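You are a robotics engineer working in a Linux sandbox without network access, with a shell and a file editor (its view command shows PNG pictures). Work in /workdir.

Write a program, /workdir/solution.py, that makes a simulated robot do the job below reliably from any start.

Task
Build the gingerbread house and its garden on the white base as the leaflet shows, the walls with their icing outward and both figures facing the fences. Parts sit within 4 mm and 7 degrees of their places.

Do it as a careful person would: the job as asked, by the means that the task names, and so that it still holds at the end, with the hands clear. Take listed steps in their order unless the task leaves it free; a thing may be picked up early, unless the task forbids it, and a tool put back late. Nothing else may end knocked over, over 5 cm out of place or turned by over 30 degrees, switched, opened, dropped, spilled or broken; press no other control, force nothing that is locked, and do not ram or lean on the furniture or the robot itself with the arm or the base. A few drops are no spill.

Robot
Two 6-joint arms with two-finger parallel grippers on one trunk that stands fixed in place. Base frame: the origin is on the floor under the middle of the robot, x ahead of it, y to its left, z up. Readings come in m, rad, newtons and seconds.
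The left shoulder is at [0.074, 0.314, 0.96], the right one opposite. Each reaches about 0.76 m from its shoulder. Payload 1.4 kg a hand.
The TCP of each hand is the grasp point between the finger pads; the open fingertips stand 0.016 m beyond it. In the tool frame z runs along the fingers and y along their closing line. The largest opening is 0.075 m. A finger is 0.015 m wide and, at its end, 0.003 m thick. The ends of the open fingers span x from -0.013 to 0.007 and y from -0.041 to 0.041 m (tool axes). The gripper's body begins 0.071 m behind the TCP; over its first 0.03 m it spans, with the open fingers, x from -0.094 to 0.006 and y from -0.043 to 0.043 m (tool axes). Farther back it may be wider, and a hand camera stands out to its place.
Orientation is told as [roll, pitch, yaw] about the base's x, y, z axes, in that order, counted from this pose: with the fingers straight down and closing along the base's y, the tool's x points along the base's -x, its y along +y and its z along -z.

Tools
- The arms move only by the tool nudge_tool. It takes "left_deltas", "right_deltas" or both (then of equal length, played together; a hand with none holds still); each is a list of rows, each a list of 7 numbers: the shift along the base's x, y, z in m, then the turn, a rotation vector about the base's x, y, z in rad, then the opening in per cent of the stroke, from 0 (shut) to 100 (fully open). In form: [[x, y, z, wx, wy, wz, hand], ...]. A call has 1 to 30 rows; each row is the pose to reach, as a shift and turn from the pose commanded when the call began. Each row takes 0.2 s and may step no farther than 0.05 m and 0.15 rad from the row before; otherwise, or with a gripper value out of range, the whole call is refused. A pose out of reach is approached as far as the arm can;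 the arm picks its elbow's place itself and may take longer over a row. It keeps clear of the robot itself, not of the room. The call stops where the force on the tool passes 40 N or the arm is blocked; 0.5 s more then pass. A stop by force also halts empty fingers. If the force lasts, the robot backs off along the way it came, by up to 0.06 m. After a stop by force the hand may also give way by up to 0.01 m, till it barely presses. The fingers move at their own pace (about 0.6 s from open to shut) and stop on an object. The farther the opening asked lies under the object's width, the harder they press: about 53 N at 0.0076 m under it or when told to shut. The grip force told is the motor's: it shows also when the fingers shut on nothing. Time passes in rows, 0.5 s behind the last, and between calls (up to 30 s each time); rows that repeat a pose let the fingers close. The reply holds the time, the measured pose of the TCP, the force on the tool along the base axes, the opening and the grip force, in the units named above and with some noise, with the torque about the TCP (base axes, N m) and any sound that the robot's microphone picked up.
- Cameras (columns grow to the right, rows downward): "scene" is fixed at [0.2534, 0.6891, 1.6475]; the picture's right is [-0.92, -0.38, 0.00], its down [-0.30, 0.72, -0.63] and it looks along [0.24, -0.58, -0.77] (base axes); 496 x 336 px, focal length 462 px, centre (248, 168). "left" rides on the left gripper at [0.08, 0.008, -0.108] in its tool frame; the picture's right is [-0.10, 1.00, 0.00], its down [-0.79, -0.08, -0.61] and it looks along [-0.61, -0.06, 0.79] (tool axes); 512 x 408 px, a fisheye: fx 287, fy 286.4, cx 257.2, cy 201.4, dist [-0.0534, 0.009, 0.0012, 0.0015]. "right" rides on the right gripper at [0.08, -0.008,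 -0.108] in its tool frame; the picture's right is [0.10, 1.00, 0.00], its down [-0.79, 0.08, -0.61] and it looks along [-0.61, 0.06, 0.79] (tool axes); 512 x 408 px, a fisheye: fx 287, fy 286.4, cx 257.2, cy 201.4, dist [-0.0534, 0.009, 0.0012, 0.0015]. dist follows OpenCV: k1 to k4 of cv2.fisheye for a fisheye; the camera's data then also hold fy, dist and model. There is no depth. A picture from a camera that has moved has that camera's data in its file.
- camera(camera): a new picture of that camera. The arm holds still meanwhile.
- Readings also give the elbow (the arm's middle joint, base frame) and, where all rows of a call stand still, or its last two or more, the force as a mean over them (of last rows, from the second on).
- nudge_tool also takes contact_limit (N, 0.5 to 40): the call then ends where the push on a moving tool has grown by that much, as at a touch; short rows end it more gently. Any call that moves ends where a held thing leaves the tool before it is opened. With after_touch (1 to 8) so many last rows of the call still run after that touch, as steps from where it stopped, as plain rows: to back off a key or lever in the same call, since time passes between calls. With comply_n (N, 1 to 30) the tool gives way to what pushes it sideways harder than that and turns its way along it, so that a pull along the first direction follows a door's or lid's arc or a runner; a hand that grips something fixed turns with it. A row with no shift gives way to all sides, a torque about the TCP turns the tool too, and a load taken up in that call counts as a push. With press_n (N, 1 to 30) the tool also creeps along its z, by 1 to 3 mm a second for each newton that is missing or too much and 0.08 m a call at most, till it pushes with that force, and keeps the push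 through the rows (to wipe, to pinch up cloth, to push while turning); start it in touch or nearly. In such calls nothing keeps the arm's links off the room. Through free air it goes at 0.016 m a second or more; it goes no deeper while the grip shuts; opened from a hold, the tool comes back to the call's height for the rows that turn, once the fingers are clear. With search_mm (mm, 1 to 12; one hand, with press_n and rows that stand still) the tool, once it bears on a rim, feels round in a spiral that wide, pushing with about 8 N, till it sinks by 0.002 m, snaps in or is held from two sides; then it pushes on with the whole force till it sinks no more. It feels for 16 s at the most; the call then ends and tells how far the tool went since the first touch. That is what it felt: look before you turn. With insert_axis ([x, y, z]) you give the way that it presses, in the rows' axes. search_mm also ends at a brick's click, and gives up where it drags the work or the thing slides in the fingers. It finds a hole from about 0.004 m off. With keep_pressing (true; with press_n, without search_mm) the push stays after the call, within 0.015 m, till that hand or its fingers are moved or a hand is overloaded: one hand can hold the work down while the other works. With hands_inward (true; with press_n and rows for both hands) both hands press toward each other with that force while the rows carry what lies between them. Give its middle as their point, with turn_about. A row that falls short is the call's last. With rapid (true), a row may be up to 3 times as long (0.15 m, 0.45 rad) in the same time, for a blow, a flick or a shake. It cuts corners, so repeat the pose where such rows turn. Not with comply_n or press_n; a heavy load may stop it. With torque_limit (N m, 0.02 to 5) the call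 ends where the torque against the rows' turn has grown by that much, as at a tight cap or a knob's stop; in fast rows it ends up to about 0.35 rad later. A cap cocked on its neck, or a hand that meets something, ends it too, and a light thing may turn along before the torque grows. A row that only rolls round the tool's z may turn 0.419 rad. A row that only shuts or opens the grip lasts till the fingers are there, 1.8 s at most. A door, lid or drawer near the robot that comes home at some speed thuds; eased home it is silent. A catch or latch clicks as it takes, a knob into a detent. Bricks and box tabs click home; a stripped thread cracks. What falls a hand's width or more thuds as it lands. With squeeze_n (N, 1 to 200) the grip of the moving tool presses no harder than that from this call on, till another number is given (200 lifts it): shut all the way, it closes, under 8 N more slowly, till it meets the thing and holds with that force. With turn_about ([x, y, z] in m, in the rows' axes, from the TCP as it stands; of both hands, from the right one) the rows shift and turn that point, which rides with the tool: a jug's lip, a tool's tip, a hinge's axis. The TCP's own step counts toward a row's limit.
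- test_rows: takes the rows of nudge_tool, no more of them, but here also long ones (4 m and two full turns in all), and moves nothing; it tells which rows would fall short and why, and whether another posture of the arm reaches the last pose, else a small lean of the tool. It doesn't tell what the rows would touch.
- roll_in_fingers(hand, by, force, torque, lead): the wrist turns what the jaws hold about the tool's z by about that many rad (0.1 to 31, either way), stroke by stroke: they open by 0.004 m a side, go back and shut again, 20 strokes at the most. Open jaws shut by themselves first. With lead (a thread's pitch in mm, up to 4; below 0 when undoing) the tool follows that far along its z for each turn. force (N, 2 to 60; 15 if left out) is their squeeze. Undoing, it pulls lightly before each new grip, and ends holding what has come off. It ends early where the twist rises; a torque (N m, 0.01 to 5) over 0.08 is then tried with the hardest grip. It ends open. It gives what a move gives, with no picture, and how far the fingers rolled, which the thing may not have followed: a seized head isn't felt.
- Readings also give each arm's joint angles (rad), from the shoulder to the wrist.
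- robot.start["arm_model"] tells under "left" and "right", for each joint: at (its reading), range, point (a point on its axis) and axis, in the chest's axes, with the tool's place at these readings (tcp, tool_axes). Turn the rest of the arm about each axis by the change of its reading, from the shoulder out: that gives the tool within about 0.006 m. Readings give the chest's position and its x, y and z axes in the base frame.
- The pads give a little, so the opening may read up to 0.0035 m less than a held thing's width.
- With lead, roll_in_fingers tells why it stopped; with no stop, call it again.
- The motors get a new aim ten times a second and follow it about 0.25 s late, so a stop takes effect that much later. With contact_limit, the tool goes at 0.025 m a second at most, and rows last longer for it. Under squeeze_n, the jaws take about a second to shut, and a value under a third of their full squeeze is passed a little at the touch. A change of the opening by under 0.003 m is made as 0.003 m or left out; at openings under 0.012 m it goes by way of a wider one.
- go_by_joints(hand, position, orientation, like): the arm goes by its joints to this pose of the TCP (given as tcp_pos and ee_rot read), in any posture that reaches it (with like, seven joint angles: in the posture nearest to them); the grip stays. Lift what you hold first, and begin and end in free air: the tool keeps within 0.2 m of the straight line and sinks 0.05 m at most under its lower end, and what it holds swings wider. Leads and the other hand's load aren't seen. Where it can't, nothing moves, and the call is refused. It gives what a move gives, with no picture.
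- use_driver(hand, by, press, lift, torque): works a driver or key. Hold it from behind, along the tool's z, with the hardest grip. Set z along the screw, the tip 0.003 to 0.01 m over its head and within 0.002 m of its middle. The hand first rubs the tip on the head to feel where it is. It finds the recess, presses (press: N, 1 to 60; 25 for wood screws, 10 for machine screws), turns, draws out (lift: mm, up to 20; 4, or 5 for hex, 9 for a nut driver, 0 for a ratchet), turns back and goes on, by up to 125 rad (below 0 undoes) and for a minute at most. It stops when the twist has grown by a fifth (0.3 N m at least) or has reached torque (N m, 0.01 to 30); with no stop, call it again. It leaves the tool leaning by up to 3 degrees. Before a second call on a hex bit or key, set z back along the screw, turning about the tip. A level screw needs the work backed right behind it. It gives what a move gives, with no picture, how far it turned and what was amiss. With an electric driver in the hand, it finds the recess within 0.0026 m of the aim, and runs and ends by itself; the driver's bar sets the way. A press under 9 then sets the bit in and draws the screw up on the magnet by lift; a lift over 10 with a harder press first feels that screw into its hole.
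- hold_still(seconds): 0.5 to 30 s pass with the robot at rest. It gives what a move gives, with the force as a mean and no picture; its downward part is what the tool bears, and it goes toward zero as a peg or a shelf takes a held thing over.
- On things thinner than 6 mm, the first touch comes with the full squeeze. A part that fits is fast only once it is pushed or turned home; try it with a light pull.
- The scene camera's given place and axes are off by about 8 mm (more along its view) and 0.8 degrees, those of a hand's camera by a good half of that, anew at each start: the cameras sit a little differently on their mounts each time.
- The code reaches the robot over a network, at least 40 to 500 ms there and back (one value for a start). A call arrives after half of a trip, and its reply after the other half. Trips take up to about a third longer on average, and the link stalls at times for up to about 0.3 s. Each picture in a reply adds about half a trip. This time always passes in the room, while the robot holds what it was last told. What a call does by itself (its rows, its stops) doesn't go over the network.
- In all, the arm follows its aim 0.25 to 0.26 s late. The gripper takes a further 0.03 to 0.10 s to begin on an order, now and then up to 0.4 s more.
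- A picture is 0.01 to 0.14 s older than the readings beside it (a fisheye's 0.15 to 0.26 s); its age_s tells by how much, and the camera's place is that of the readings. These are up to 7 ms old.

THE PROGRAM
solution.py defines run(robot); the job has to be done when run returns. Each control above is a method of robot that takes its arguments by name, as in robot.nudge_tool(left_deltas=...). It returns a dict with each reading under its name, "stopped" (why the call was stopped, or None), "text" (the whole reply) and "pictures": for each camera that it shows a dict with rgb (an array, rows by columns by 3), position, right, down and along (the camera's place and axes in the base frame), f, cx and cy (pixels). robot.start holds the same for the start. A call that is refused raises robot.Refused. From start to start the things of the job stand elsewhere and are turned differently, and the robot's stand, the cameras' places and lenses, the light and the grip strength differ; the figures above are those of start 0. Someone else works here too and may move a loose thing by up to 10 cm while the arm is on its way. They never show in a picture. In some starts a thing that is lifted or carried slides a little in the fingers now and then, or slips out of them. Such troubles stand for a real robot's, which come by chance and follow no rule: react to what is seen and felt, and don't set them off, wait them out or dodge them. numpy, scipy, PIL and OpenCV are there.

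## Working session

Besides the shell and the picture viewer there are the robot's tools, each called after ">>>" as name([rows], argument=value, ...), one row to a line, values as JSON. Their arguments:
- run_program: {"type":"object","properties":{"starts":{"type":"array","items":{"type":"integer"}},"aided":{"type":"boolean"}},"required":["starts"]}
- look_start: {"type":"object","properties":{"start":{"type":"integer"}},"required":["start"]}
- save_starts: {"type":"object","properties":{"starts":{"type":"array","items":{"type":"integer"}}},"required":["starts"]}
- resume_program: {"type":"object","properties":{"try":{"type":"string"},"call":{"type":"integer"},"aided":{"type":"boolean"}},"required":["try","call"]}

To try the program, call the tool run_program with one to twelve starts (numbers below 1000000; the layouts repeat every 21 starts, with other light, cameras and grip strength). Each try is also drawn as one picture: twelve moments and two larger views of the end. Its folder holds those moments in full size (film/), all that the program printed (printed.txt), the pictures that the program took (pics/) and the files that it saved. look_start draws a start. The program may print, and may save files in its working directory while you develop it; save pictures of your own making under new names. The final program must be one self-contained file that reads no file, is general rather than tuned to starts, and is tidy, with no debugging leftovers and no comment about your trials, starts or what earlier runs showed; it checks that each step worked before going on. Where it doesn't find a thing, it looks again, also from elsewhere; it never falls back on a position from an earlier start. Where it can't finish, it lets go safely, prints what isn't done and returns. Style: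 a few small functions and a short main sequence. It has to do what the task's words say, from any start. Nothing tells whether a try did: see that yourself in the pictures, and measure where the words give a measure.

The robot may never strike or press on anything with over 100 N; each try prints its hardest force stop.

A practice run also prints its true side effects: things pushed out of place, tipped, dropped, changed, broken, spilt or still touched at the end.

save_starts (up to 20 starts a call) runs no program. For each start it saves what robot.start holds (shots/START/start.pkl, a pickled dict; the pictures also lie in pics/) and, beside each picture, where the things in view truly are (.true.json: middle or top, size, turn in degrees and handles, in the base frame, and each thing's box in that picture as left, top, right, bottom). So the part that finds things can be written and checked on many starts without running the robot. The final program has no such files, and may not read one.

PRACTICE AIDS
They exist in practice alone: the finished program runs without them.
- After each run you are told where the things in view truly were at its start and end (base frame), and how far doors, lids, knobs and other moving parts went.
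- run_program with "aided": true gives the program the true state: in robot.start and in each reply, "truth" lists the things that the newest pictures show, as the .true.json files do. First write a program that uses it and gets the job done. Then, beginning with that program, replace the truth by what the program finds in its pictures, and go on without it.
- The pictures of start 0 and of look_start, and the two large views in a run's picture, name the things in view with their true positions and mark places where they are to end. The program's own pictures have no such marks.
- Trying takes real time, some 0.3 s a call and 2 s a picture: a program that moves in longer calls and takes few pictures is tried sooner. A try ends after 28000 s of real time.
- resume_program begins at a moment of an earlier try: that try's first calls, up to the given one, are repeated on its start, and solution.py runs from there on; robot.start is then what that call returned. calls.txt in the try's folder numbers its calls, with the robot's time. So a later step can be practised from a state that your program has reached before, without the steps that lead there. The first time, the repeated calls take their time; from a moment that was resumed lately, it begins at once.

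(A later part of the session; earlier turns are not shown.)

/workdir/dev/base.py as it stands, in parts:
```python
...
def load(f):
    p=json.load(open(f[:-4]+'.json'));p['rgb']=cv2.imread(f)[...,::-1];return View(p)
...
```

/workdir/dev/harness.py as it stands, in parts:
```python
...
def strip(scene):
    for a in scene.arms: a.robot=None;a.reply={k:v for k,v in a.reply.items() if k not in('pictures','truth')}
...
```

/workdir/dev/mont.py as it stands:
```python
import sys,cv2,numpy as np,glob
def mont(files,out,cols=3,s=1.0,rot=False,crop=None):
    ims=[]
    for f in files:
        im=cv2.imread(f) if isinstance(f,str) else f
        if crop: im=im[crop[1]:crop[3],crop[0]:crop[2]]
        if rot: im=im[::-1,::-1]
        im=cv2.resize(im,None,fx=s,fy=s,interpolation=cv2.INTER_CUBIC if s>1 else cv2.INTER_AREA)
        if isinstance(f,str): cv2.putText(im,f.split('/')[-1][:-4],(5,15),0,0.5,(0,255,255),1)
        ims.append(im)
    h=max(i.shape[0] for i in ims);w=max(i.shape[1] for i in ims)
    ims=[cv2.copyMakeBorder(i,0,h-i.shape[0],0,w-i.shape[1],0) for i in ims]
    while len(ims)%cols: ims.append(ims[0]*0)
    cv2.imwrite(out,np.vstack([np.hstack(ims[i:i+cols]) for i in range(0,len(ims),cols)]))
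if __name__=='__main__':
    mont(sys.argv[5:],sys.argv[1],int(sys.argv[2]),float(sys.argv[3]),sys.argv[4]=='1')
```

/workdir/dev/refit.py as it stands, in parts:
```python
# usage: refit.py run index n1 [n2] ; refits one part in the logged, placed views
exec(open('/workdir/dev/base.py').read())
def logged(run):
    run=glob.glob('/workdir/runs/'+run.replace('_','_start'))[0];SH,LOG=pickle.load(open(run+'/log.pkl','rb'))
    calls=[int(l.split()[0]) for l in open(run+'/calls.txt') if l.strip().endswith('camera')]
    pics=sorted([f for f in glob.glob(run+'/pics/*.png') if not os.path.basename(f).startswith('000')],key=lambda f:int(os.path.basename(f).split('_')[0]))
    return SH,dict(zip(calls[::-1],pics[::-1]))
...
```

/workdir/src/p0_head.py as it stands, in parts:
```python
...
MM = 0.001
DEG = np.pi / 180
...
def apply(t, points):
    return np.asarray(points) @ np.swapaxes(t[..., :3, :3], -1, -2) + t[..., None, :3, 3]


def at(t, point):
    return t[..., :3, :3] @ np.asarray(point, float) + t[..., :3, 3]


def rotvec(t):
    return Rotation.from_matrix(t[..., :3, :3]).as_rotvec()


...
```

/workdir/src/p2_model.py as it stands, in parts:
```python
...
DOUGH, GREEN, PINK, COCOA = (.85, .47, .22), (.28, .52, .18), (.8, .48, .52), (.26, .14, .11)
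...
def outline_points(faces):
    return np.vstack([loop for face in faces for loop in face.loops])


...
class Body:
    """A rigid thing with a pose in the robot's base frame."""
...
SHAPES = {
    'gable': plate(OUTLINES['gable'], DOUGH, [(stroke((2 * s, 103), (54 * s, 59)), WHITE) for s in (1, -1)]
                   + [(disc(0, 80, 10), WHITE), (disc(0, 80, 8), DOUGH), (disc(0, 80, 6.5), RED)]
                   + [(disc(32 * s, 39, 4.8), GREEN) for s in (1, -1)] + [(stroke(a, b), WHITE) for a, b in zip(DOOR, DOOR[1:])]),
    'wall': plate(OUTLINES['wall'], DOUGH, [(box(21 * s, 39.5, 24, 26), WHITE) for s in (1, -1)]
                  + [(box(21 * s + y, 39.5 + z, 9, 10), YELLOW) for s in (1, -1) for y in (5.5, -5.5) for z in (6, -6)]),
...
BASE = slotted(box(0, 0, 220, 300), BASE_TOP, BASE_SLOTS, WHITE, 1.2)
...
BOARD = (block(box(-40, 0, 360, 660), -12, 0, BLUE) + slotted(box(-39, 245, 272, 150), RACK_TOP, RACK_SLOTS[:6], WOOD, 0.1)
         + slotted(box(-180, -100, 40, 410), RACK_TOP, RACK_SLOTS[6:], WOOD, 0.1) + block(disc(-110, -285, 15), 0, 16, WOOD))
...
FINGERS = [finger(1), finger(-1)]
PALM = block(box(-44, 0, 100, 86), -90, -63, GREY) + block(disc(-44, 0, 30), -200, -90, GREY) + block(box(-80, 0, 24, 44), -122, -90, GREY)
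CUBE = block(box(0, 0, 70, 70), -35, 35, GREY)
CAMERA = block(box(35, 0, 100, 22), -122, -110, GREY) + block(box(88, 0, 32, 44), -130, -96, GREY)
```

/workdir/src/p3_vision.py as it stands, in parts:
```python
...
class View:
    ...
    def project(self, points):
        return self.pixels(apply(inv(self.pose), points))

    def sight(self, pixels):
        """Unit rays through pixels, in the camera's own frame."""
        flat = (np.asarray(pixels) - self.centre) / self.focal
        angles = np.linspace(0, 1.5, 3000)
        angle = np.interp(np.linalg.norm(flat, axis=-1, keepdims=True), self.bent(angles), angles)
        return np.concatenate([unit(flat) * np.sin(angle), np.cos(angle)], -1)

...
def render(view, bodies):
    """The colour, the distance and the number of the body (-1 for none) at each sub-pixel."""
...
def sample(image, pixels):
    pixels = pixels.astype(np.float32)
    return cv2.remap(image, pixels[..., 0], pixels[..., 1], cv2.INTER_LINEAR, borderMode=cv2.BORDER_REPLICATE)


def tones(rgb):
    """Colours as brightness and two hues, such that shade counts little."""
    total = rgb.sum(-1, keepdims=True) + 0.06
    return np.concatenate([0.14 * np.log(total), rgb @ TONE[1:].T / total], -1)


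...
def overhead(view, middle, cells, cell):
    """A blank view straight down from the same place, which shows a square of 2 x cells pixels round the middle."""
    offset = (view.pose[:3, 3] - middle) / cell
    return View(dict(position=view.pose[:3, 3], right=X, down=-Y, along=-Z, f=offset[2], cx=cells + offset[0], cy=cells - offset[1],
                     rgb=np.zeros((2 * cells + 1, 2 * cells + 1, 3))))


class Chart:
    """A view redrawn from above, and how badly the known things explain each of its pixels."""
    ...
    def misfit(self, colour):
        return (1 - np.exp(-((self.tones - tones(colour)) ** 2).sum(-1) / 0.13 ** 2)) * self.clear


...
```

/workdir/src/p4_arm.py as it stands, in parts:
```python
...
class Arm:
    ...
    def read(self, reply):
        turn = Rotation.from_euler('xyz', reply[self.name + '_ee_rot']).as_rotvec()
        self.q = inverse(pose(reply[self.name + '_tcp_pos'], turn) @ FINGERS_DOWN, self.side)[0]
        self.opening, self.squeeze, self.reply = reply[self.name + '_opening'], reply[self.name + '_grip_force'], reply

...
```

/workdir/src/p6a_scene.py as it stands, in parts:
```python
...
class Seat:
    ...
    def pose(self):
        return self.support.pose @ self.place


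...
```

```bash
cd /workdir; for d in runs/030*; do echo == $d; grep -v " look " $d/out.txt | cut -c1-160; done
```

```text
== runs/030_start0
[6]   kit [606.8  58.7 752. ] [0.  0.  0.7] 
[28] CHECKPOINT calibrated real 146 cpu 9 clock 82
[33]   scan 0.0 cm2, 300 mm off [-385.1  149.9    0. ] [ 0.   0.  44.3] | est-true [-335.  376.    0.] yaw 39.0 tilt 0/0
[38]   scan 15.4 cm2, 41 mm off [ -55.8 -219.6    0. ] [ 0.   0.  -0.7] | est-true [-1.3 10.5  0. ] yaw -6.0 tilt 0/0
[38]   guess -19.0 cm2 0.03 [  33.6 -129.3    1.3] [ -0.4   1.6 134.1] | est-true [ 87.  102.1   1.3] yaw 38.8 tilt 1/0
[38]   guess -19.6 cm2 0.10 [  33.6 -124.7    6.4] [ -1.2   4.  149.4] | est-true [ 86.9 107.1   6.4] yaw -35.8 tilt 3/0
[38]   guess -20.9 cm2 0.84 [ -54.5 -222.5   -0.1] [-0.7  0.1  6. ] | est-true [ 0.1  7.7 -0.1] yaw 0.7 tilt 1/0
[38]   guess -21.1 cm2 0.85 [ -54.5 -222.6   -0.1] [-0.7  0.   6. ] | est-true [ 0.   7.6 -0.1] yaw 0.7 tilt 1/0
[38]   guess -22.1 cm2 0.06 [  33.  -127.1    2.6] [  0.8   2.5 161.5] | est-true [ 86.5 104.4   2.6] yaw -23.8 tilt 2/0
[38]   FOUND roof [ -54.5 -222.6   -0.1] [-0.7  0.   6. ] | est-true [ 0.   7.6 -0.1] yaw 0.7 tilt 1/0
[43]   scan 0.0 cm2, 260 mm off [-449.   154.7    0. ] [  0.    0.  134.3] | est-true [-399.  380.    0.] yaw 39.0 tilt 0/0
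[49]   scan 32.8 cm2, 128 mm off [ 107.9 -249.5    0. ] [ 0.   0.  44.3] | est-true [-2.3  6.5  0. ] yaw -1.0 tilt 0/0
[53]   scan 4.1 cm2, 6 mm off [ 111.9 -245.6    0. ] [ 0.   0.  44.3] | est-true [ 1.7 10.5  0. ] yaw -1.0 tilt 0/0
[53]   guess -2.8 cm2 0.00 [ 200.5 -336.7   -0.1] [ 0.   0.1 44.6] | est-true [ 91.4 -79.6  -0.1] yaw -0.7 tilt 0/0
[53]   guess -3.4 cm2 0.00 [ 200.6 -336.5   -0.1] [ 0.   0.  59.3] | est-true [ 91.5 -79.4  -0.1] yaw 14.0 tilt 0/0
[53]   guess -3.8 cm2 0.01 [ 200.7 -336.6    0.7] [ 0.   0.5 29.5] | est-true [ 91.7 -79.5   0.7] yaw -15.8 tilt 0/0
[53]   guess -4.4 cm2 0.00 [ 200.6 -336.6   -0.2] [-0.  -0.  74.3] | est-true [ 91.5 -79.5  -0.2] yaw 28.9 tilt 0/0
[53]   guess -5.2 cm2 0.00 [ 200.9 -336.6    0. ] [ 0.   0.  89.3] | est-true [ 91.7 -79.5   0. ] yaw 44.0 tilt 0/0
[59]   scan 21.0 cm2, 295 mm off [ 107.6 -238.6    0. ] [ 0.   0.  44.3] | est-true [-2.7 17.4  0. ] yaw -1.0 tilt 0/0
[64]   scan 32.5 cm2, 9 mm off [ 111.5 -246.7    0. ] [ 0.   0.  44.3] | est-true [1.3 9.4 0. ] yaw -1.0 tilt 0/0
[64]   guess -2.5 cm2 0.01 [ 199.1 -337.2   -0.3] [-0.   0.3 45.2] | est-true [ 90.  -80.   -0.3] yaw -0.1 tilt 0/0
[64]   guess -3.0 cm2 0.00 [ 199.8 -337.4   -0.4] [-0.  -0.1 59.1] | est-true [ 90.7 -80.3  -0.4] yaw 13.8 tilt 0/0
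[64]   guess -3.3 cm2 0.01 [ 200.5 -337.7    0. ] [-0.   0.  29.3] | est-true [ 91.3 -80.6   0. ] yaw -16.0 tilt 0/0
[64]   guess -3.9 cm2 0.00 [ 200.4 -337.7   -0. ] [-0.   0.  74.3] | est-true [ 91.3 -80.6  -0. ] yaw 29.0 tilt 0/0
[64]   guess -4.6 cm2 0.00 [ 199.8 -336.9    0.2] [ 0.   0.  89.3] | est-true [ 90.7 -79.8   0.2] yaw 44.0 tilt 0/0
[68]   scan 30.0 cm2, 104 mm off [ 108.9 -245.5    0. ] [ 0.   0.  44.3] | est-true [-1.4 10.5  0. ] yaw -1.0 tilt 0/0
[72]   scan 7.1 cm2, 0 mm off [ 108.9 -245.5    0. ] [ 0.   0.  44.3] | est-true [-1.4 10.5  0. ] yaw -1.0 tilt 0/0
[72]   guess -3.2 cm2 0.02 [ 196.7 -155.4   -2.8] [ -0.1  -0.8 134.4] | est-true [ 85.3 101.5  -2.8] yaw -1.0 tilt 1/0
[72]   guess -3.3 cm2 0.02 [ 196.8 -337.8   -0.3] [-0.1 -1.7 45.5] | est-true [ 87.3 -80.9  -0.3] yaw 0.2 tilt 2/0
[72]   guess -3.7 cm2 0.02 [ 200.5 -156.7   -1.1] [  1.2  -1.5 116.7] | est-true [ 89.3 100.   -1.1] yaw -18.6 tilt 2/0
[72]   guess -3.9 cm2 0.01 [ 194.5 -335.3   -3.2] [-0.5 -1.3 58.4] | est-true [ 85.1 -78.4  -3.2] yaw 13.1 tilt 1/0
[72]   guess -4.0 cm2 0.03 [ 196.8 -337.    -0.4] [-0.1 -0.9 30.4] | est-true [ 87.5 -80.   -0.4] yaw -15.0 tilt 1/0
[78]   scan 0.0 cm2, 209 mm off [162.2 222.8   0. ] [ 0.   0.  44.3] | est-true [ 46.4 479.4   0. ] yaw -1.0 tilt 0/0
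[82]   scan 0.0 cm2, 286 mm off [-278.5   14.4    0. ] [  0.    0.  134.3] | est-true [-196.8  240.7    0. ] yaw 39.0 tilt 0/0
[86]   scan -0.2 cm2, 221 mm off [67.4 30.3  0. ] [ 0.   0.  89.3] | est-true [-46.1 285.7   0. ] yaw 44.0 tilt 0/0
[91]   scan -1.8 cm2, 247 mm off [-468.6  -85.4    0. ] [  0.    0.  134.3] | est-true [-385.7  138.7    0. ] yaw 39.0 tilt 0/0
[97]   scan 0.5 cm2, 253 mm off [-38.5 241.4   0. ] [ 0.   0.  44.3] | est-true [ 40.4 470.6   0. ] yaw 39.0 tilt 0/0
[102]   scan 5.6 cm2, 202 mm off [  94.1 -221.1    0. ] [ 0.   0.  89.3] | est-true [-16.4  34.7   0. ] yaw 44.0 tilt 0/0
[106]   scan 33.5 cm2, 29 mm off [ 109.9 -245.3    0. ] [ 0.   0.  44.3] | est-true [-0.4 10.7  0. ] yaw -1.0 tilt 0/0
[106]   guess -2.9 cm2 0.01 [ 198.7 -336.8    0.6] [ 0.   0.7 45.7] | est-true [ 89.7 -79.7   0.6] yaw 0.4 tilt 1/0
[106]   guess -3.6 cm2 0.01 [ 198.9 -336.6    0.4] [ 0.1  0.4 59.9] | est-true [ 89.8 -79.5   0.4] yaw 14.6 tilt 0/0
[106]   guess -3.6 cm2 0.03 [ 198.5 -336.5    0.1] [-0.2  0.1 30. ] | est-true [ 89.4 -79.4   0.1] yaw -15.3 tilt 0/0
[106]   guess -4.7 cm2 0.01 [ 198.6 -336.3   -0.2] [-0.  -0.1 74.1] | est-true [ 89.4 -79.2  -0.2] yaw 28.8 tilt 0/0
[106]   guess -5.8 cm2 0.01 [ 197.5 -335.5   -0.6] [-0.1 -0.3 89.1] | est-true [ 88.3 -78.4  -0.6] yaw 43.7 tilt 0/0
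[111]   scan 0.2 cm2, 221 mm off [-18.6 200.2   0. ] [ 0.   0.  -0.7] | est-true [ 60.8 429.6   0. ] yaw -6.0 tilt 0/0
[111] TROUBLE the roof was not found
[115] TROUBLE the left arm was stopped: out of reach
[115] CHECKPOINT found real 728 cpu 52 clock 384
[115] END real 728 cpu 52
== runs/030_start12
[6]   kit [549.8 -51.7 752. ] [ 0.   0.  -3.5] 
[27] CHECKPOINT calibrated real 135 cpu 9 clock 74
[30] TROUBLE the left arm has no free way
[34]   scan 0.0 cm2, 277 mm off [-342.6  199.     0. ] [0.  0.  3.5] | est-true [-317.  466.    0.] yaw 0.0 tilt 0/0
[40]   scan 0.0 cm2, 244 mm off [-135.  -455.5    0. ] [0.  0.  3.5] | est-true [-149.9 -200.     0. ] yaw 0.0 tilt 0/0
[44]   scan 0.0 cm2, 201 mm off [ -73.8 -238.2    0. ] [0.  0.  3.5] | est-true [-75.5  13.1   0. ] yaw 0.0 tilt 0/0
[48]   scan 5.5 cm2, 233 mm off [ -55.7 -258.8    0. ] [ 0.   0.  48.5] | est-true [-58.7  -8.6   0. ] yaw -45.0 tilt 0/0
[52]   scan 0.0 cm2, 219 mm off [-123.  -467.4    0. ] [  0.    0.  138.5] | est-true [-138.7 -212.6    0. ] yaw -45.0 tilt 0/0
[56]   scan 0.0 cm2, 235 mm off [-45.1 249.9   0. ] [ 0.   0.  93.5] | est-true [-16.9 498.6   0. ] yaw 0.0 tilt 0/0
[61]   scan -6.4 cm2, 221 mm off [138.4 253.5   0. ] [ 0.   0.  48.5] | est-true [166.4 490.8   0. ] yaw -45.0 tilt 0/0
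[65]   scan 0.0 cm2, 292 mm off [-92.4  22.4   0. ] [0.  0.  3.5] | est-true [-78.  274.3   0. ] yaw 0.0 tilt 0/0
[70]   scan 4.0 cm2, 227 mm off [ -27.  -242.4    0. ] [ 0.   0.  93.5] | est-true [-29.   6.   0.] yaw 0.0 tilt 0/0
[74]   scan 0.0 cm2, 216 mm off [ -17.7 -458.2    0. ] [ 0.   0.  48.5] | est-true [ -33. -210.    0.] yaw -45.0 tilt 0/0
[79]   scan 0.0 cm2, 224 mm off [-479.3  166.6    0. ] [  0.    0.  138.5] | est-true [-455.4  442.     0. ] yaw -45.0 tilt 0/0
[84]   scan 0.0 cm2, 245 mm off [-139.9 -601.     0. ] [ 0.   0.  93.5] | est-true [-163.8 -344.9    0. ] yaw 0.0 tilt 0/0
[89]   scan 0.0 cm2, 220 mm off [-53.2 633.1   0. ] [0.  0.  3.5] | est-true [ -1.4 881.5   0. ] yaw 0.0 tilt 0/0
[89] TROUBLE the roof was not found
[91] TROUBLE the left arm has no free way
[91] CHECKPOINT found real 511 cpu 30 clock 263
[91] END real 511 cpu 30
== runs/030_start2
[6]   kit [469.4 -89.3 752. ] [0. 0. 3.] 
[26] CHECKPOINT calibrated real 163 cpu 9 clock 90
[32]   scan 0.0 cm2, 306 mm off [-233.4  313.9    0. ] [ 0.  0. 42.] | est-true [-217.  560.    0.] yaw -45.0 tilt 0/0
[38]   scan 26.5 cm2, 9 mm off [ -24.4 -247.8    0. ] [ 0.  0. 87.] | est-true [21. 10.  0.] yaw 0.0 tilt 0/0
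[38]   guess -11.8 cm2 0.05 [  70.6 -160.8    0.2] [ -1.    0.7 134.1] | est-true [-17.8 121.9   0.2] yaw -13.9 tilt 1/0
[38]   guess -12.1 cm2 0.06 [  67.5 -162.     0.5] [  3.3   0.7 112.3] | est-true [-20.1 120.2   0.5] yaw -35.8 tilt 3/0
[38]   guess -12.9 cm2 0.04 [  61.1 -325.9   -3.1] [-1.1  2.8 41.1] | est-true [-18.  -43.2  -3.1] yaw -16.9 tilt 3/0
[38]   guess -13.4 cm2 0.13 [  65.  -343.4    1.3] [-1.2  2.  60. ] | est-true [-13.5 -60.4   1.3] yaw 2.0 tilt 2/0
[38]   guess -13.8 cm2 0.04 [  70.2 -162.9    1. ] [ -0.5   0.2 101.2] | est-true [-18.  119.8   1. ] yaw 43.2 tilt 0/0
[42]   scan 21.3 cm2, 0 mm off [ -24.4 -247.8    0. ] [ 0.  0. 87.] | est-true [21. 10.  0.] yaw 0.0 tilt 0/0
[42]   guess -12.5 cm2 0.05 [  65.2 -323.4   -1.8] [-0.1  2.9 44.3] | est-true [-14.  -40.6  -1.8] yaw -13.7 tilt 3/0
[42]   guess -12.6 cm2 0.16 [  64.3 -342.2    2.5] [-0.5  2.5 59.5] | est-true [-14.1 -59.3   2.5] yaw 1.5 tilt 2/0
[42]   guess -15.8 cm2 0.03 [  58.  -339.9   -3.5] [ 0.7  1.2 30.9] | est-true [-20.6 -57.8  -3.5] yaw -27.1 tilt 1/0
[42]   guess -19.0 cm2 0.15 [  67.2 -339.     0.7] [ 2.8 -0.8 61.7] | est-true [-11.6 -56.9   0.7] yaw 3.7 tilt 3/0
[42]   guess -19.2 cm2 0.02 [-117.4 -330.3    3.6] [ -0.   -1.3 131.1] | est-true [-67.6 -77.5   3.6] yaw 44.1 tilt 1/0
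[46]   scan 2.8 cm2, 189 mm off [ -51.3 -219.3    0. ] [ 0.  0. -3.] | est-true [-7.3 37.   0. ] yaw 0.0 tilt 0/0
[50]   scan 27.3 cm2, 40 mm off [ -24.8 -248.7    0. ] [ 0.  0. 87.] | est-true [20.7  9.   0. ] yaw 0.0 tilt 0/0
[50]   guess -12.1 cm2 0.04 [  64.8 -320.9  -11.2] [-1.   0.4 43.4] | est-true [-15.1 -38.1 -11.2] yaw -14.6 tilt 1/0
[50]   guess -12.2 cm2 0.06 [-120.9 -336.1    2.1] [ -0.4   0.2 132.2] | est-true [-70.8 -83.2   2.1] yaw -44.8 tilt 0/0
[50]   guess -12.7 cm2 0.05 [  56.4 -337.9   -7.5] [ 2.1  2.9 36.2] | est-true [-21.8 -56.   -7.5] yaw -21.7 tilt 4/0
[50]   guess -13.2 cm2 0.07 [-119.6 -334.3    2.6] [ -1.9  -0.3 145.2] | est-true [-69.8 -81.4   2.6] yaw -31.8 tilt 1/0
[50]   guess -13.4 cm2 0.04 [-116.1 -329.8    6.5] [ -1.7  -1.6 121.9] | est-true [-66.7 -76.8   6.5] yaw 34.9 tilt 2/0
[54]   scan 24.1 cm2, 200 mm off [ -23.4 -249.1    0. ] [ 0.  0. 87.] | est-true [22.1  8.7  0. ] yaw 0.0 tilt 0/0
[58]   scan 6.9 cm2, 0 mm off [ -23.4 -249.1    0. ] [ 0.  0. 87.] | est-true [22.1  8.7  0. ] yaw 0.0 tilt 0/0
[58]   guess -10.7 cm2 0.08 [  61.8 -337.5    0.8] [ 0.2  4.7 48.7] | est-true [-16.3 -54.7   0.8] yaw -9.2 tilt 5/0
[58]   guess -11.3 cm2 0.03 [  65.6 -340.5    2.4] [-1.2  5.9 26.3] | est-true [-12.1 -57.3   2.4] yaw -31.7 tilt 6/0
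[58]   guess -11.8 cm2 0.17 [  62.4 -345.6    3.3] [-0.9  3.1 60.3] | est-true [-15.7 -62.6   3.3] yaw 2.3 tilt 3/0
[58]   guess -16.3 cm2 0.02 [-118.2 -335.6    0.8] [  0.4  -0.2 132. ] | est-true [-68.  -82.6   0.8] yaw -45.0 tilt 0/0
[58]   guess -17.4 cm2 0.01 [  59.1 -344.3   -4. ] [-0.1  3.7 11.3] | est-true [-18.8 -61.9  -4. ] yaw 43.3 tilt 4/0
[62]   scan 0.0 cm2, 206 mm off [ 200.3 -111.5    0. ] [ 0.  0. -3.] | est-true [109.3 177.8   0. ] yaw 29.0 tilt 0/0
[67]   scan 1.2 cm2, 257 mm off [146.6 340.3   0. ] [  0.   0. 132.] | est-true [ 32.1 626.2   0. ] yaw -16.0 tilt 0/0
[71]   scan 11.8 cm2, 257 mm off [-30.3 476.6   0. ] [  0.   0. 132.] | est-true [-22.7 733.1   0. ] yaw -45.0 tilt 0/0
[75]   scan 2.8 cm2, 230 mm off [-173.1  656.3    0. ] [  0.   0. 132.] | est-true [-174.7  905.1    0. ] yaw -45.0 tilt 0/0
[81]   scan 6.0 cm2, 224 mm off [ -32.4 -251.4    0. ] [ 0.  0. 87.] | est-true [13.2  5.9  0. ] yaw 0.0 tilt 0/0
[85]   scan 38.3 cm2, 9 mm off [ -24.2 -247.9    0. ] [ 0.  0. 87.] | est-true [21.2  9.9  0. ] yaw 0.0 tilt 0/0
[85]   guess -0.5 cm2 0.05 [  65.7 -331.4   -4.1] [-0.1  3.1 47.8] | est-true [-13.1 -48.5  -4.1] yaw -10.1 tilt 3/0
[85]   guess -0.7 cm2 0.14 [  63.3 -341.2    2. ] [ 0.2  1.5 58.4] | est-true [-15.2 -58.6   2. ] yaw 0.4 tilt 1/0
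[85]   guess -1.9 cm2 0.04 [  60.1 -342.2    0.1] [ 0.1 -1.  26.1] | est-true [-18.9 -59.9   0.1] yaw -31.9 tilt 1/0
[85]   guess -4.0 cm2 0.04 [  60.5 -338.    -2.5] [ 0.4  0.7 -3. ] | est-true [-18.3 -55.8  -2.5] yaw 29.0 tilt 1/0
[85]   guess -5.2 cm2 0.06 [  63.2 -332.8   -4.4] [ 1.  -1.2 11.6] | est-true [-16.3 -50.6  -4.4] yaw 43.5 tilt 2/0
[90]   scan 0.0 cm2, 274 mm off [-31.7 272.3   0. ] [ 0.  0. 42.] | est-true [-13.5 528.9   0. ] yaw -45.0 tilt 0/0
[95]   scan 1.1 cm2, 202 mm off [ 166.3 -284.5    0. ] [ 0.  0. -3.] | est-true [84.4  3.2  0. ] yaw 29.0 tilt 0/0
[100]   scan 0.1 cm2, 253 mm off [149.5 215.9   0. ] [ 0.  0. 42.] | est-true [ 41.5 502.1   0. ] yaw -16.0 tilt 0/0
[100] TROUBLE the roof was not found
[101] TROUBLE the left arm was stopped: out of reach
[102] TROUBLE the left arm was stopped: out of reach
[102] CHECKPOINT found real 667 cpu 48 clock 362
[102] END real 667 cpu 48
== runs/030_start6
[6]   kit [461.4 -55.4 752. ] [ 0.   0.  -0.2] 
[28] CHECKPOINT calibrated real 152 cpu 9 clock 83
[31] TROUBLE the left arm has no free way
[35]   scan 0.0 cm2, 305 mm off [-246.3  270.5    0. ] [  0.    0.  135.2] | est-true [-221.  514.    0.] yaw -45.0 tilt 0/0
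[40]   scan 48.8 cm2, 9 mm off [ -24. -248.    0.] [ 0.   0.  90.2] | est-true [-0.4 -5.3  0. ] yaw 0.0 tilt 0/0
[40]   guess -3.3 cm2 0.03 [  67.5 -338.6    0.2] [ 0.3  3.4 50.8] | est-true [-84.6 -69.9   3.2] yaw -43.3 tilt 3/13
[40]   guess -4.6 cm2 0.03 [  68.1 -338.1    0.5] [ 1.7  2.9 35.6] | est-true [-84.  -69.9   3.4] yaw 31.5 tilt 3/13
[40]   guess -5.0 cm2 0.01 [  67.9 -335.6    0. ] [-0.1 -1.3 59.5] | est-true [-85.1 -67.3   3. ] yaw -34.7 tilt 1/13
[40]   guess -9.1 cm2 0.00 [  67.1 -337.5    1.1] [ 0.1 -1.5 74.2] | est-true [-85.9 -69.3   4.1] yaw -19.9 tilt 1/13
[40]   guess -9.1 cm2 0.02 [  63.6 -329.3   -1.1] [ 1.4  4.1 15.1] | est-true [-88.3 -61.1   1.9] yaw 10.9 tilt 4/13
[44]   scan 18.1 cm2, 0 mm off [ -24. -248.    0.] [ 0.   0.  90.2] | est-true [-0.4 -5.3  0. ] yaw 0.0 tilt 0/0
[44]   guess -5.3 cm2 0.02 [  66.1 -336.6   -1.5] [-0.3  1.  45.1] | est-true [-86.5 -68.1   1.5] yaw 40.9 tilt 1/13
[44]   guess -5.3 cm2 0.04 [  69.3 -336.7    0.2] [ 0.2  2.5 35.2] | est-true [-83.  -68.2   3.2] yaw 31.1 tilt 2/13
[44]   guess -7.6 cm2 0.04 [  69.7 -334.3   -1.2] [-0.6 -2.3 57.9] | est-true [-83.5 -66.    1.8] yaw -36.2 tilt 2/13
[44]   guess -9.4 cm2 0.04 [  65.5 -336.6   -4.5] [-0.4  0.9 13.5] | est-true [-87.1 -68.1  -1.5] yaw 9.3 tilt 1/13
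[44]   guess -9.7 cm2 0.03 [  65.2 -337.5   -1.5] [-1.   1.4  1.8] | est-true [-87.3 -68.9   1.5] yaw -2.4 tilt 2/13
[48]   scan 14.8 cm2, 227 mm off [ -29.3 -251.7    0. ] [ 0.   0.  90.2] | est-true [-5.8 -9.   0. ] yaw 0.0 tilt 0/0
[52]   scan 33.6 cm2, 6 mm off [ -25.3 -247.7    0. ] [ 0.   0.  90.2] | est-true [-1.8 -5.   0. ] yaw 0.0 tilt 0/0
[52]   guess -19.0 cm2 0.08 [  63.7 -157.4   -1.7] [ -0.3   0.1 120.1] | est-true [87.5 85.1 -1.7] yaw 29.9 tilt 0/0
[52]   guess -19.6 cm2 0.04 [  66.5 -336.9    1.7] [ 0.6  2.7 43.1] | est-true [-85.7 -68.5   4.7] yaw 39.0 tilt 3/13
[52]   guess -20.3 cm2 0.08 [  64.4 -156.6   -1.9] [ -0.3   0.2 105.2] | est-true [88.2 85.8 -1.9] yaw 15.0 tilt 0/0
[52]   guess -20.9 cm2 0.07 [  64.  -157.1   -1.8] [ -0.2   0.3 134.9] | est-true [87.8 85.4 -1.8] yaw 44.8 tilt 0/0
[52]   guess -22.1 cm2 0.02 [  64.1 -337.1   -0.9] [ 0.1  1.2 60.3] | est-true [-88.4 -68.6   2.1] yaw -33.9 tilt 1/13
[56]   scan 0.0 cm2, 245 mm off [33.3 65.6  0. ] [0.  0.  0.2] | est-true [ 57.9 308.1   0. ] yaw 0.0 tilt 0/0
[60]   scan 0.0 cm2, 244 mm off [272.4 -79.3   0. ] [ 0.   0.  90.2] | est-true [120.5 188.4   3. ] yaw -4.0 tilt 0/13
[66]   scan 0.3 cm2, 240 mm off [132.4 108.7   0. ] [  0.    0.  135.2] | est-true [-18.9 376.9   3. ] yaw 41.0 tilt 0/13
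[71]   scan -0.0 cm2, 226 mm off [141.3 470.2   0. ] [0.  0.  0.2] | est-true [167.2 712.3   0. ] yaw 0.0 tilt 0/0
[76]   scan 1.5 cm2, 225 mm off [ -29.8 -247.3    0. ] [ 0.   0.  90.2] | est-true [-6.3 -4.5  0. ] yaw 0.0 tilt 0/0
[81]   scan 0.0 cm2, 268 mm off [-472.5  283.3    0. ] [ 0.   0.  90.2] | est-true [-447.2  527.5    0. ] yaw 0.0 tilt 0/0
[86]   scan 0.0 cm2, 237 mm off [ 187.5 -255.4    0. ] [0.  0.  0.2] | est-true [35.  12.6  3. ] yaw -4.0 tilt 0/13
[91]   scan 0.0 cm2, 253 mm off [-196.5  579.3    0. ] [0.  0.  0.2] | est-true [-170.2  822.6    0. ] yaw 0.0 tilt 0/0
[91] TROUBLE the roof was not found
[95]   scan 13.0 cm2, 119 mm off [-577.6   81.4    0. ] [0.  0.  0.2] | est-true [-647.  365.    0.] yaw -28.0 tilt 0/0
[95] TROUBLE the left arm has no free way
[95] CHECKPOINT found real 558 cpu 40 clock 284
[95] END real 558 cpu 40
```

```bash
cd /workdir; cat > dev/off.py <<'E'
# offline helpers: scene from a checkpoint, placed views from the log
exec(open('/workdir/dev/base.py').read())
FACES=dict(SHAPES,board=BOARD,base=BASE)
class Un(pickle.Unpickler):
    def persistent_load(s,p): return None if p=='spy' else globals()[p[1:]] if p[0]=='c' else FACES[p[1:]]
def folder(run): return glob.glob('/workdir/runs/'+run.replace('_','_start'))[0]
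def scene_of(run,n=None):
    fs=sorted(glob.glob(folder(run)+'/ck_*.pkl'),key=lambda f:int(f.split('_')[-1][:-4]));f=fs[0] if n is None else [x for x in fs if int(x.split('_')[-1][:-4])<=n][-1]
    S=Un(open(f,'rb')).load()
    for b in S.parts+[S.board,S.base]: b.points=outline_points(b.faces)
    return S
def logged(run):
    run=folder(run);SH,LOG=pickle.load(open(run+'/log.pkl','rb'))
    calls=[int(l.split()[0]) for l in open(run+'/calls.txt') if l.strip().endswith('camera')]
    pics=sorted([f for f in glob.glob(run+'/pics/*.png') if not os.path.basename(f).startswith('000')],key=lambda f:int(os.path.basename(f).split('_')[0]))
    return SH,dict(zip(calls[::-1],pics[::-1])),LOG
HANDS=[PALM]+FINGERS+[PALM]+FINGERS+[CAMERA]+[CUBE]*8
def view_of(SH,files,n):
    v=load(files[n]);c=[x for x in SH if x[0] in(n,n+1)];c=[x for x in c if x[0]==n] or c
    d=[np.linalg.norm(x[1][:3,3]-v.pose[:3,3]) for x in c];x=[x for x,e in zip(c,d) if e<min(d)+0.01][-1]
    v.pose=x[1];v.masks=[Body('h',f,p) for f,p in zip(HANDS,x[3])];v.bodies=[Body(k,FACES[k],p) for k,p in x[2] if k in FACES];return v
def note(tag,t=None,part=None): print('  ',tag,'' if t is None else '%s %s'%(t[:3,3]*1e3,rotvec(t)/DEG))
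E
cat > tmp/f1.py <<'E'
exec(open('/workdir/dev/off.py').read())
ims=[]
for run,ns,pl in(('030_0',(36,38),(-55,-222)),('030_12',(46,48),(-23,-248)),('030_6',(38,40),(-23,-248))):
    S=scene_of(run);SH,files,LOG=logged(run);ns=[n for n in files if ns[0]-1<=n<=ns[1]];known=[S.board,S.base]+S.parts[:11]
    for n in sorted(ns)[-2:]:
        v=view_of(SH,files,n);m=at(S.board.pose,(pl[0]*MM,pl[1]*MM,7*MM));c=Chart(v,known,m,75,2*MM)
        flat=overhead(v,m,75,2*MM);px=v.project(apply(flat.pose,flat.sight(np.dstack(np.meshgrid(*map(np.arange,flat.size))))));seen=sample(v.rgb,px)
        k=c.tones[68:82,85:95].reshape(-1,3);print(run,n,'roof tones',np.round(np.median(k,0)*100),'model',np.round(tones(np.array(DOUGH)*.95)*100))
        for im in (np.clip(seen*180*1.4,0,255)[...,::-1],np.dstack([c.unexplained*255]*3),np.dstack([c.misfit(np.array(DOUGH)*.95)*255]*3)):
            ims.append(cv2.resize(im.astype(np.uint8),None,fx=1.5,fy=1.5))
mont(ims,'/workdir/tmp/m.png',6)
for run in('030_0','030_2'):
    for n,k,r in logged(run)[2]:
        if 'out of reach' in r['text']: print(run,n,[l for l in r['text'].split('\n') if 'out of reach' in l])
E
python3 tmp/f1.py
```

```text
030_0 36 roof tones [ 3.  8. 15.] model [ 6. 19. 22.]
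030_0 38 roof tones [ 4.  8. 15.] model [ 6. 19. 22.]
030_12 46 roof tones [5. 4. 9.] model [ 6. 19. 22.]
030_12 48 roof tones [ 4.  5. 14.] model [ 6. 19. 22.]
030_6 38 roof tones [ 4.  6. 12.] model [ 6. 19. 22.]
030_6 40 roof tones [ 4. 10. 13.] model [ 6. 19. 22.]
030_0 115 ["left hand out of reach, approached as far as the arm can: row 11 (row 11: the arm would meet the robot's body; short by 0.005 m and 0.07 rad)"]
030_2 101 ["left hand out of reach, approached as far as the arm can: row 27 (row 27: the arm would meet the robot's body; short by 0.009 m and 0.052 rad)"]
030_2 102 ["left hand out of reach, approached as far as the arm can: row 2 (row 2: the arm would meet the robot's body; short by 0.011 m and 0.07 rad)"]
```

View /workdir/tmp/m.png

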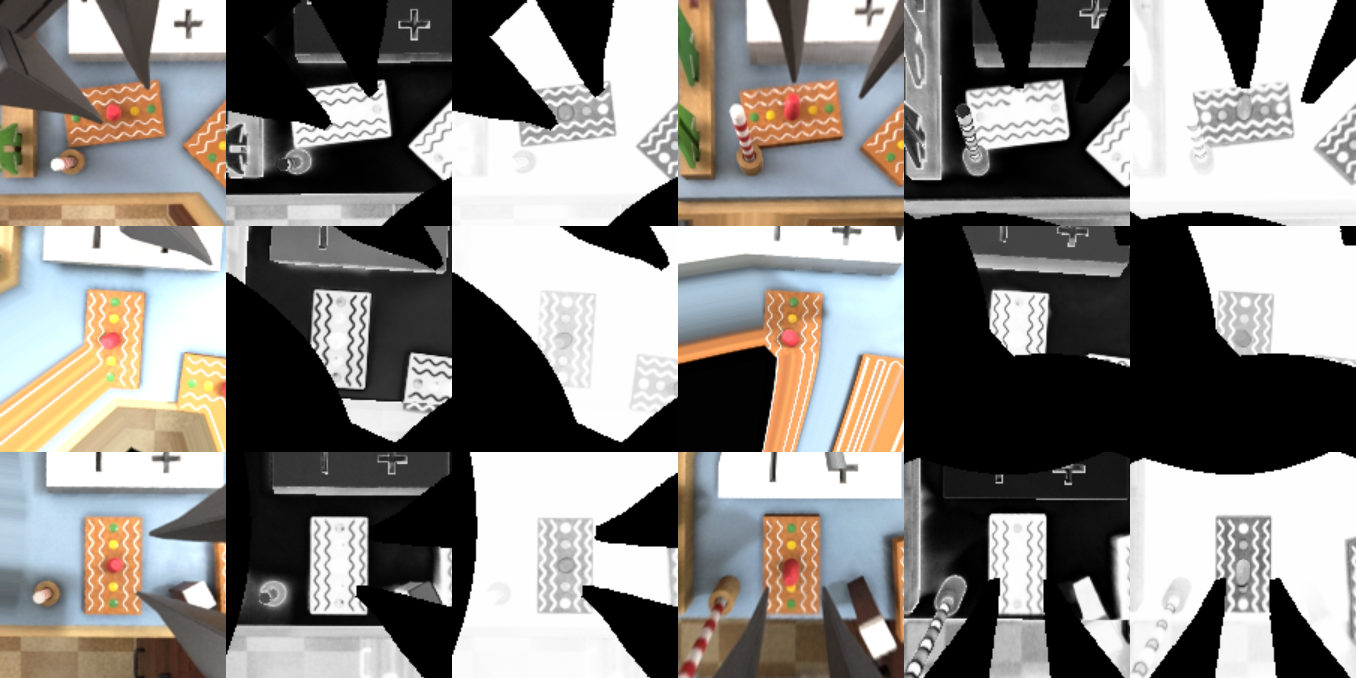

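```bash
cd /workdir; cat > tmp/f2.py <<'E'
exec(open('/workdir/dev/off.py').read())
np.set_printoptions(precision=2)
C=collections.defaultdict(list)
for run in('030_0','030_12','030_6','030_2','028_11','028_14','028_3','026_48','026_65','026_91','026_111','027_53'):
    SH,files,LOG=logged(run);ns=[n for n in sorted(files) if n>8 and any(x[0]==n for x in SH)]
    for n in ns[::max(1,len(ns)//6)]:
        v=view_of(SH,files,n);B=[b for b in v.bodies if b.pose[2,3]>0]
        if run.startswith('030'):
            B=[b for b in B if b.name not in('roof','chimney')]
        c,d,o=(x[::2,::2] for x in render(v,B+v.masks));key=np.round(c*100).astype(int)@[1,1000,1000000]*(o>=0)*(o<len(B))
        m=lambda k:cv2.erode((key==k).astype(np.uint8),np.ones((5,5)))>0
        w=m(100100100)
        if w.sum()<1500: continue
        W=np.median(v.rgb[w],0)
        for k in np.unique(key):
            if k and m(k).sum()>60: C[tuple(c[key==k][0].round(2))].append(np.median(v.rgb[m(k)],0)/W)
for k,a in sorted(C.items()):
    if len(a)>5: a=np.array(a);t=tones(a);print(np.array(k),len(a),'seen',np.median(a,0),'tones',np.median(t,0),'sd',t.std(0),'model',tones(np.array(k)))
E
python3 tmp/f2.py
```

```text
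[0.22 0.42 0.14] 28 seen [0.26 0.41 0.22] tones [-0.01 -0.13  0.1 ] sd [0.08 0.03 0.02] model [-0.02 -0.19  0.17]
[0.25 0.25 0.25] 64 seen [0.28 0.28 0.27] tones [-0.02  0.    0.01] sd [0.03 0.01 0.01] model [-0.03  0.    0.  ]
[0.25 0.46 0.16] 12 seen [0.23 0.38 0.19] tones [-0.02 -0.13  0.12] sd [0.02 0.01 0.01] model [-0.01 -0.18  0.17]
[0.25 0.47 0.16] 22 seen [0.26 0.45 0.22] tones [-0.   -0.15  0.1 ] sd [0.02 0.01 0.01] model [-0.01 -0.19  0.17]
[0.32 0.42 0.51] 6 seen [0.28 0.29 0.3 ] tones [-0.01 -0.01 -0.01] sd [0.05 0.01 0.02] model [ 0.04 -0.06 -0.09]
[0.4  0.52 0.64] 75 seen [0.45 0.48 0.52] tones [ 0.06 -0.02 -0.03] sd [0.01 0.01 0.02] model [ 0.07 -0.06 -0.09]
[0.56 0.38 0.22] 31 seen [0.3  0.24 0.15] tones [-0.04  0.07  0.12] sd [0.05 0.02 0.03] model [0.03 0.12 0.16]
[0.64 0.14 0.16] 8 seen [0.47 0.11 0.09] tones [-0.04  0.4   0.22] sd [0.04 0.02 0.02] model [-0.    0.4   0.18]
[0.64 0.38 0.42] 46 seen [0.58 0.41 0.41] tones [0.05 0.09 0.04] sd [0.04 0.03 0.02] model [0.06 0.14 0.05]
[0.68 0.38 0.18] 61 seen [0.44 0.26 0.14] tones [-0.01  0.16  0.19] sd [0.04 0.03 0.03] model [0.04 0.18 0.22]
[0.7  0.48 0.28] 75 seen [0.58 0.44 0.29] tones [0.04 0.08 0.13] sd [0.02 0.01 0.01] model [0.06 0.12 0.16]
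[0.72 0.48 0.48] 21 seen [0.52 0.38 0.37] tones [0.04 0.08 0.05] sd [0.09 0.03 0.02] model [0.08 0.11 0.06]
[0.72 0.54 0.1 ] 10 seen [0.6  0.42 0.09] tones [0.02 0.13 0.27] sd [0.04 0.02 0.04] model [0.05 0.1  0.3 ]
[0.78 0.43 0.2 ] 10 seen [0.61 0.36 0.18] tones [0.03 0.17 0.2 ] sd [0.02 0.01 0.01] model [0.05 0.19 0.22]
[0.8  0.48 0.52] 33 seen [0.81 0.55 0.59] tones [0.1  0.1  0.04] sd [0.01 0.01 0.01] model [0.09 0.14 0.05]
[0.8 0.8 0.8] 52 seen [0.4  0.39 0.39] tones [0.03 0.01 0.01] sd [0.04 0.02 0.02] model [0.13 0.   0.  ]
[0.81 0.45 0.21] 16 seen [0.69 0.43 0.24] tones [0.05 0.14 0.19] sd [0.01 0.01 0.01] model [0.06 0.19 0.22]
[0.84 0.47 0.22] 16 seen [0.7  0.44 0.25] tones [0.05 0.14 0.18] sd [0.01 0.   0.01] model [0.06 0.19 0.22]
[0.85 0.47 0.22] 31 seen [0.73 0.46 0.26] tones [0.06 0.14 0.18] sd [0.02 0.01 0.01] model [0.07 0.19 0.22]
[1. 1. 1.] 75 seen [1. 1. 1.] tones [0.16 0.   0.  ] sd [0. 0. 0.] model [0.16 0.   0.  ]
```

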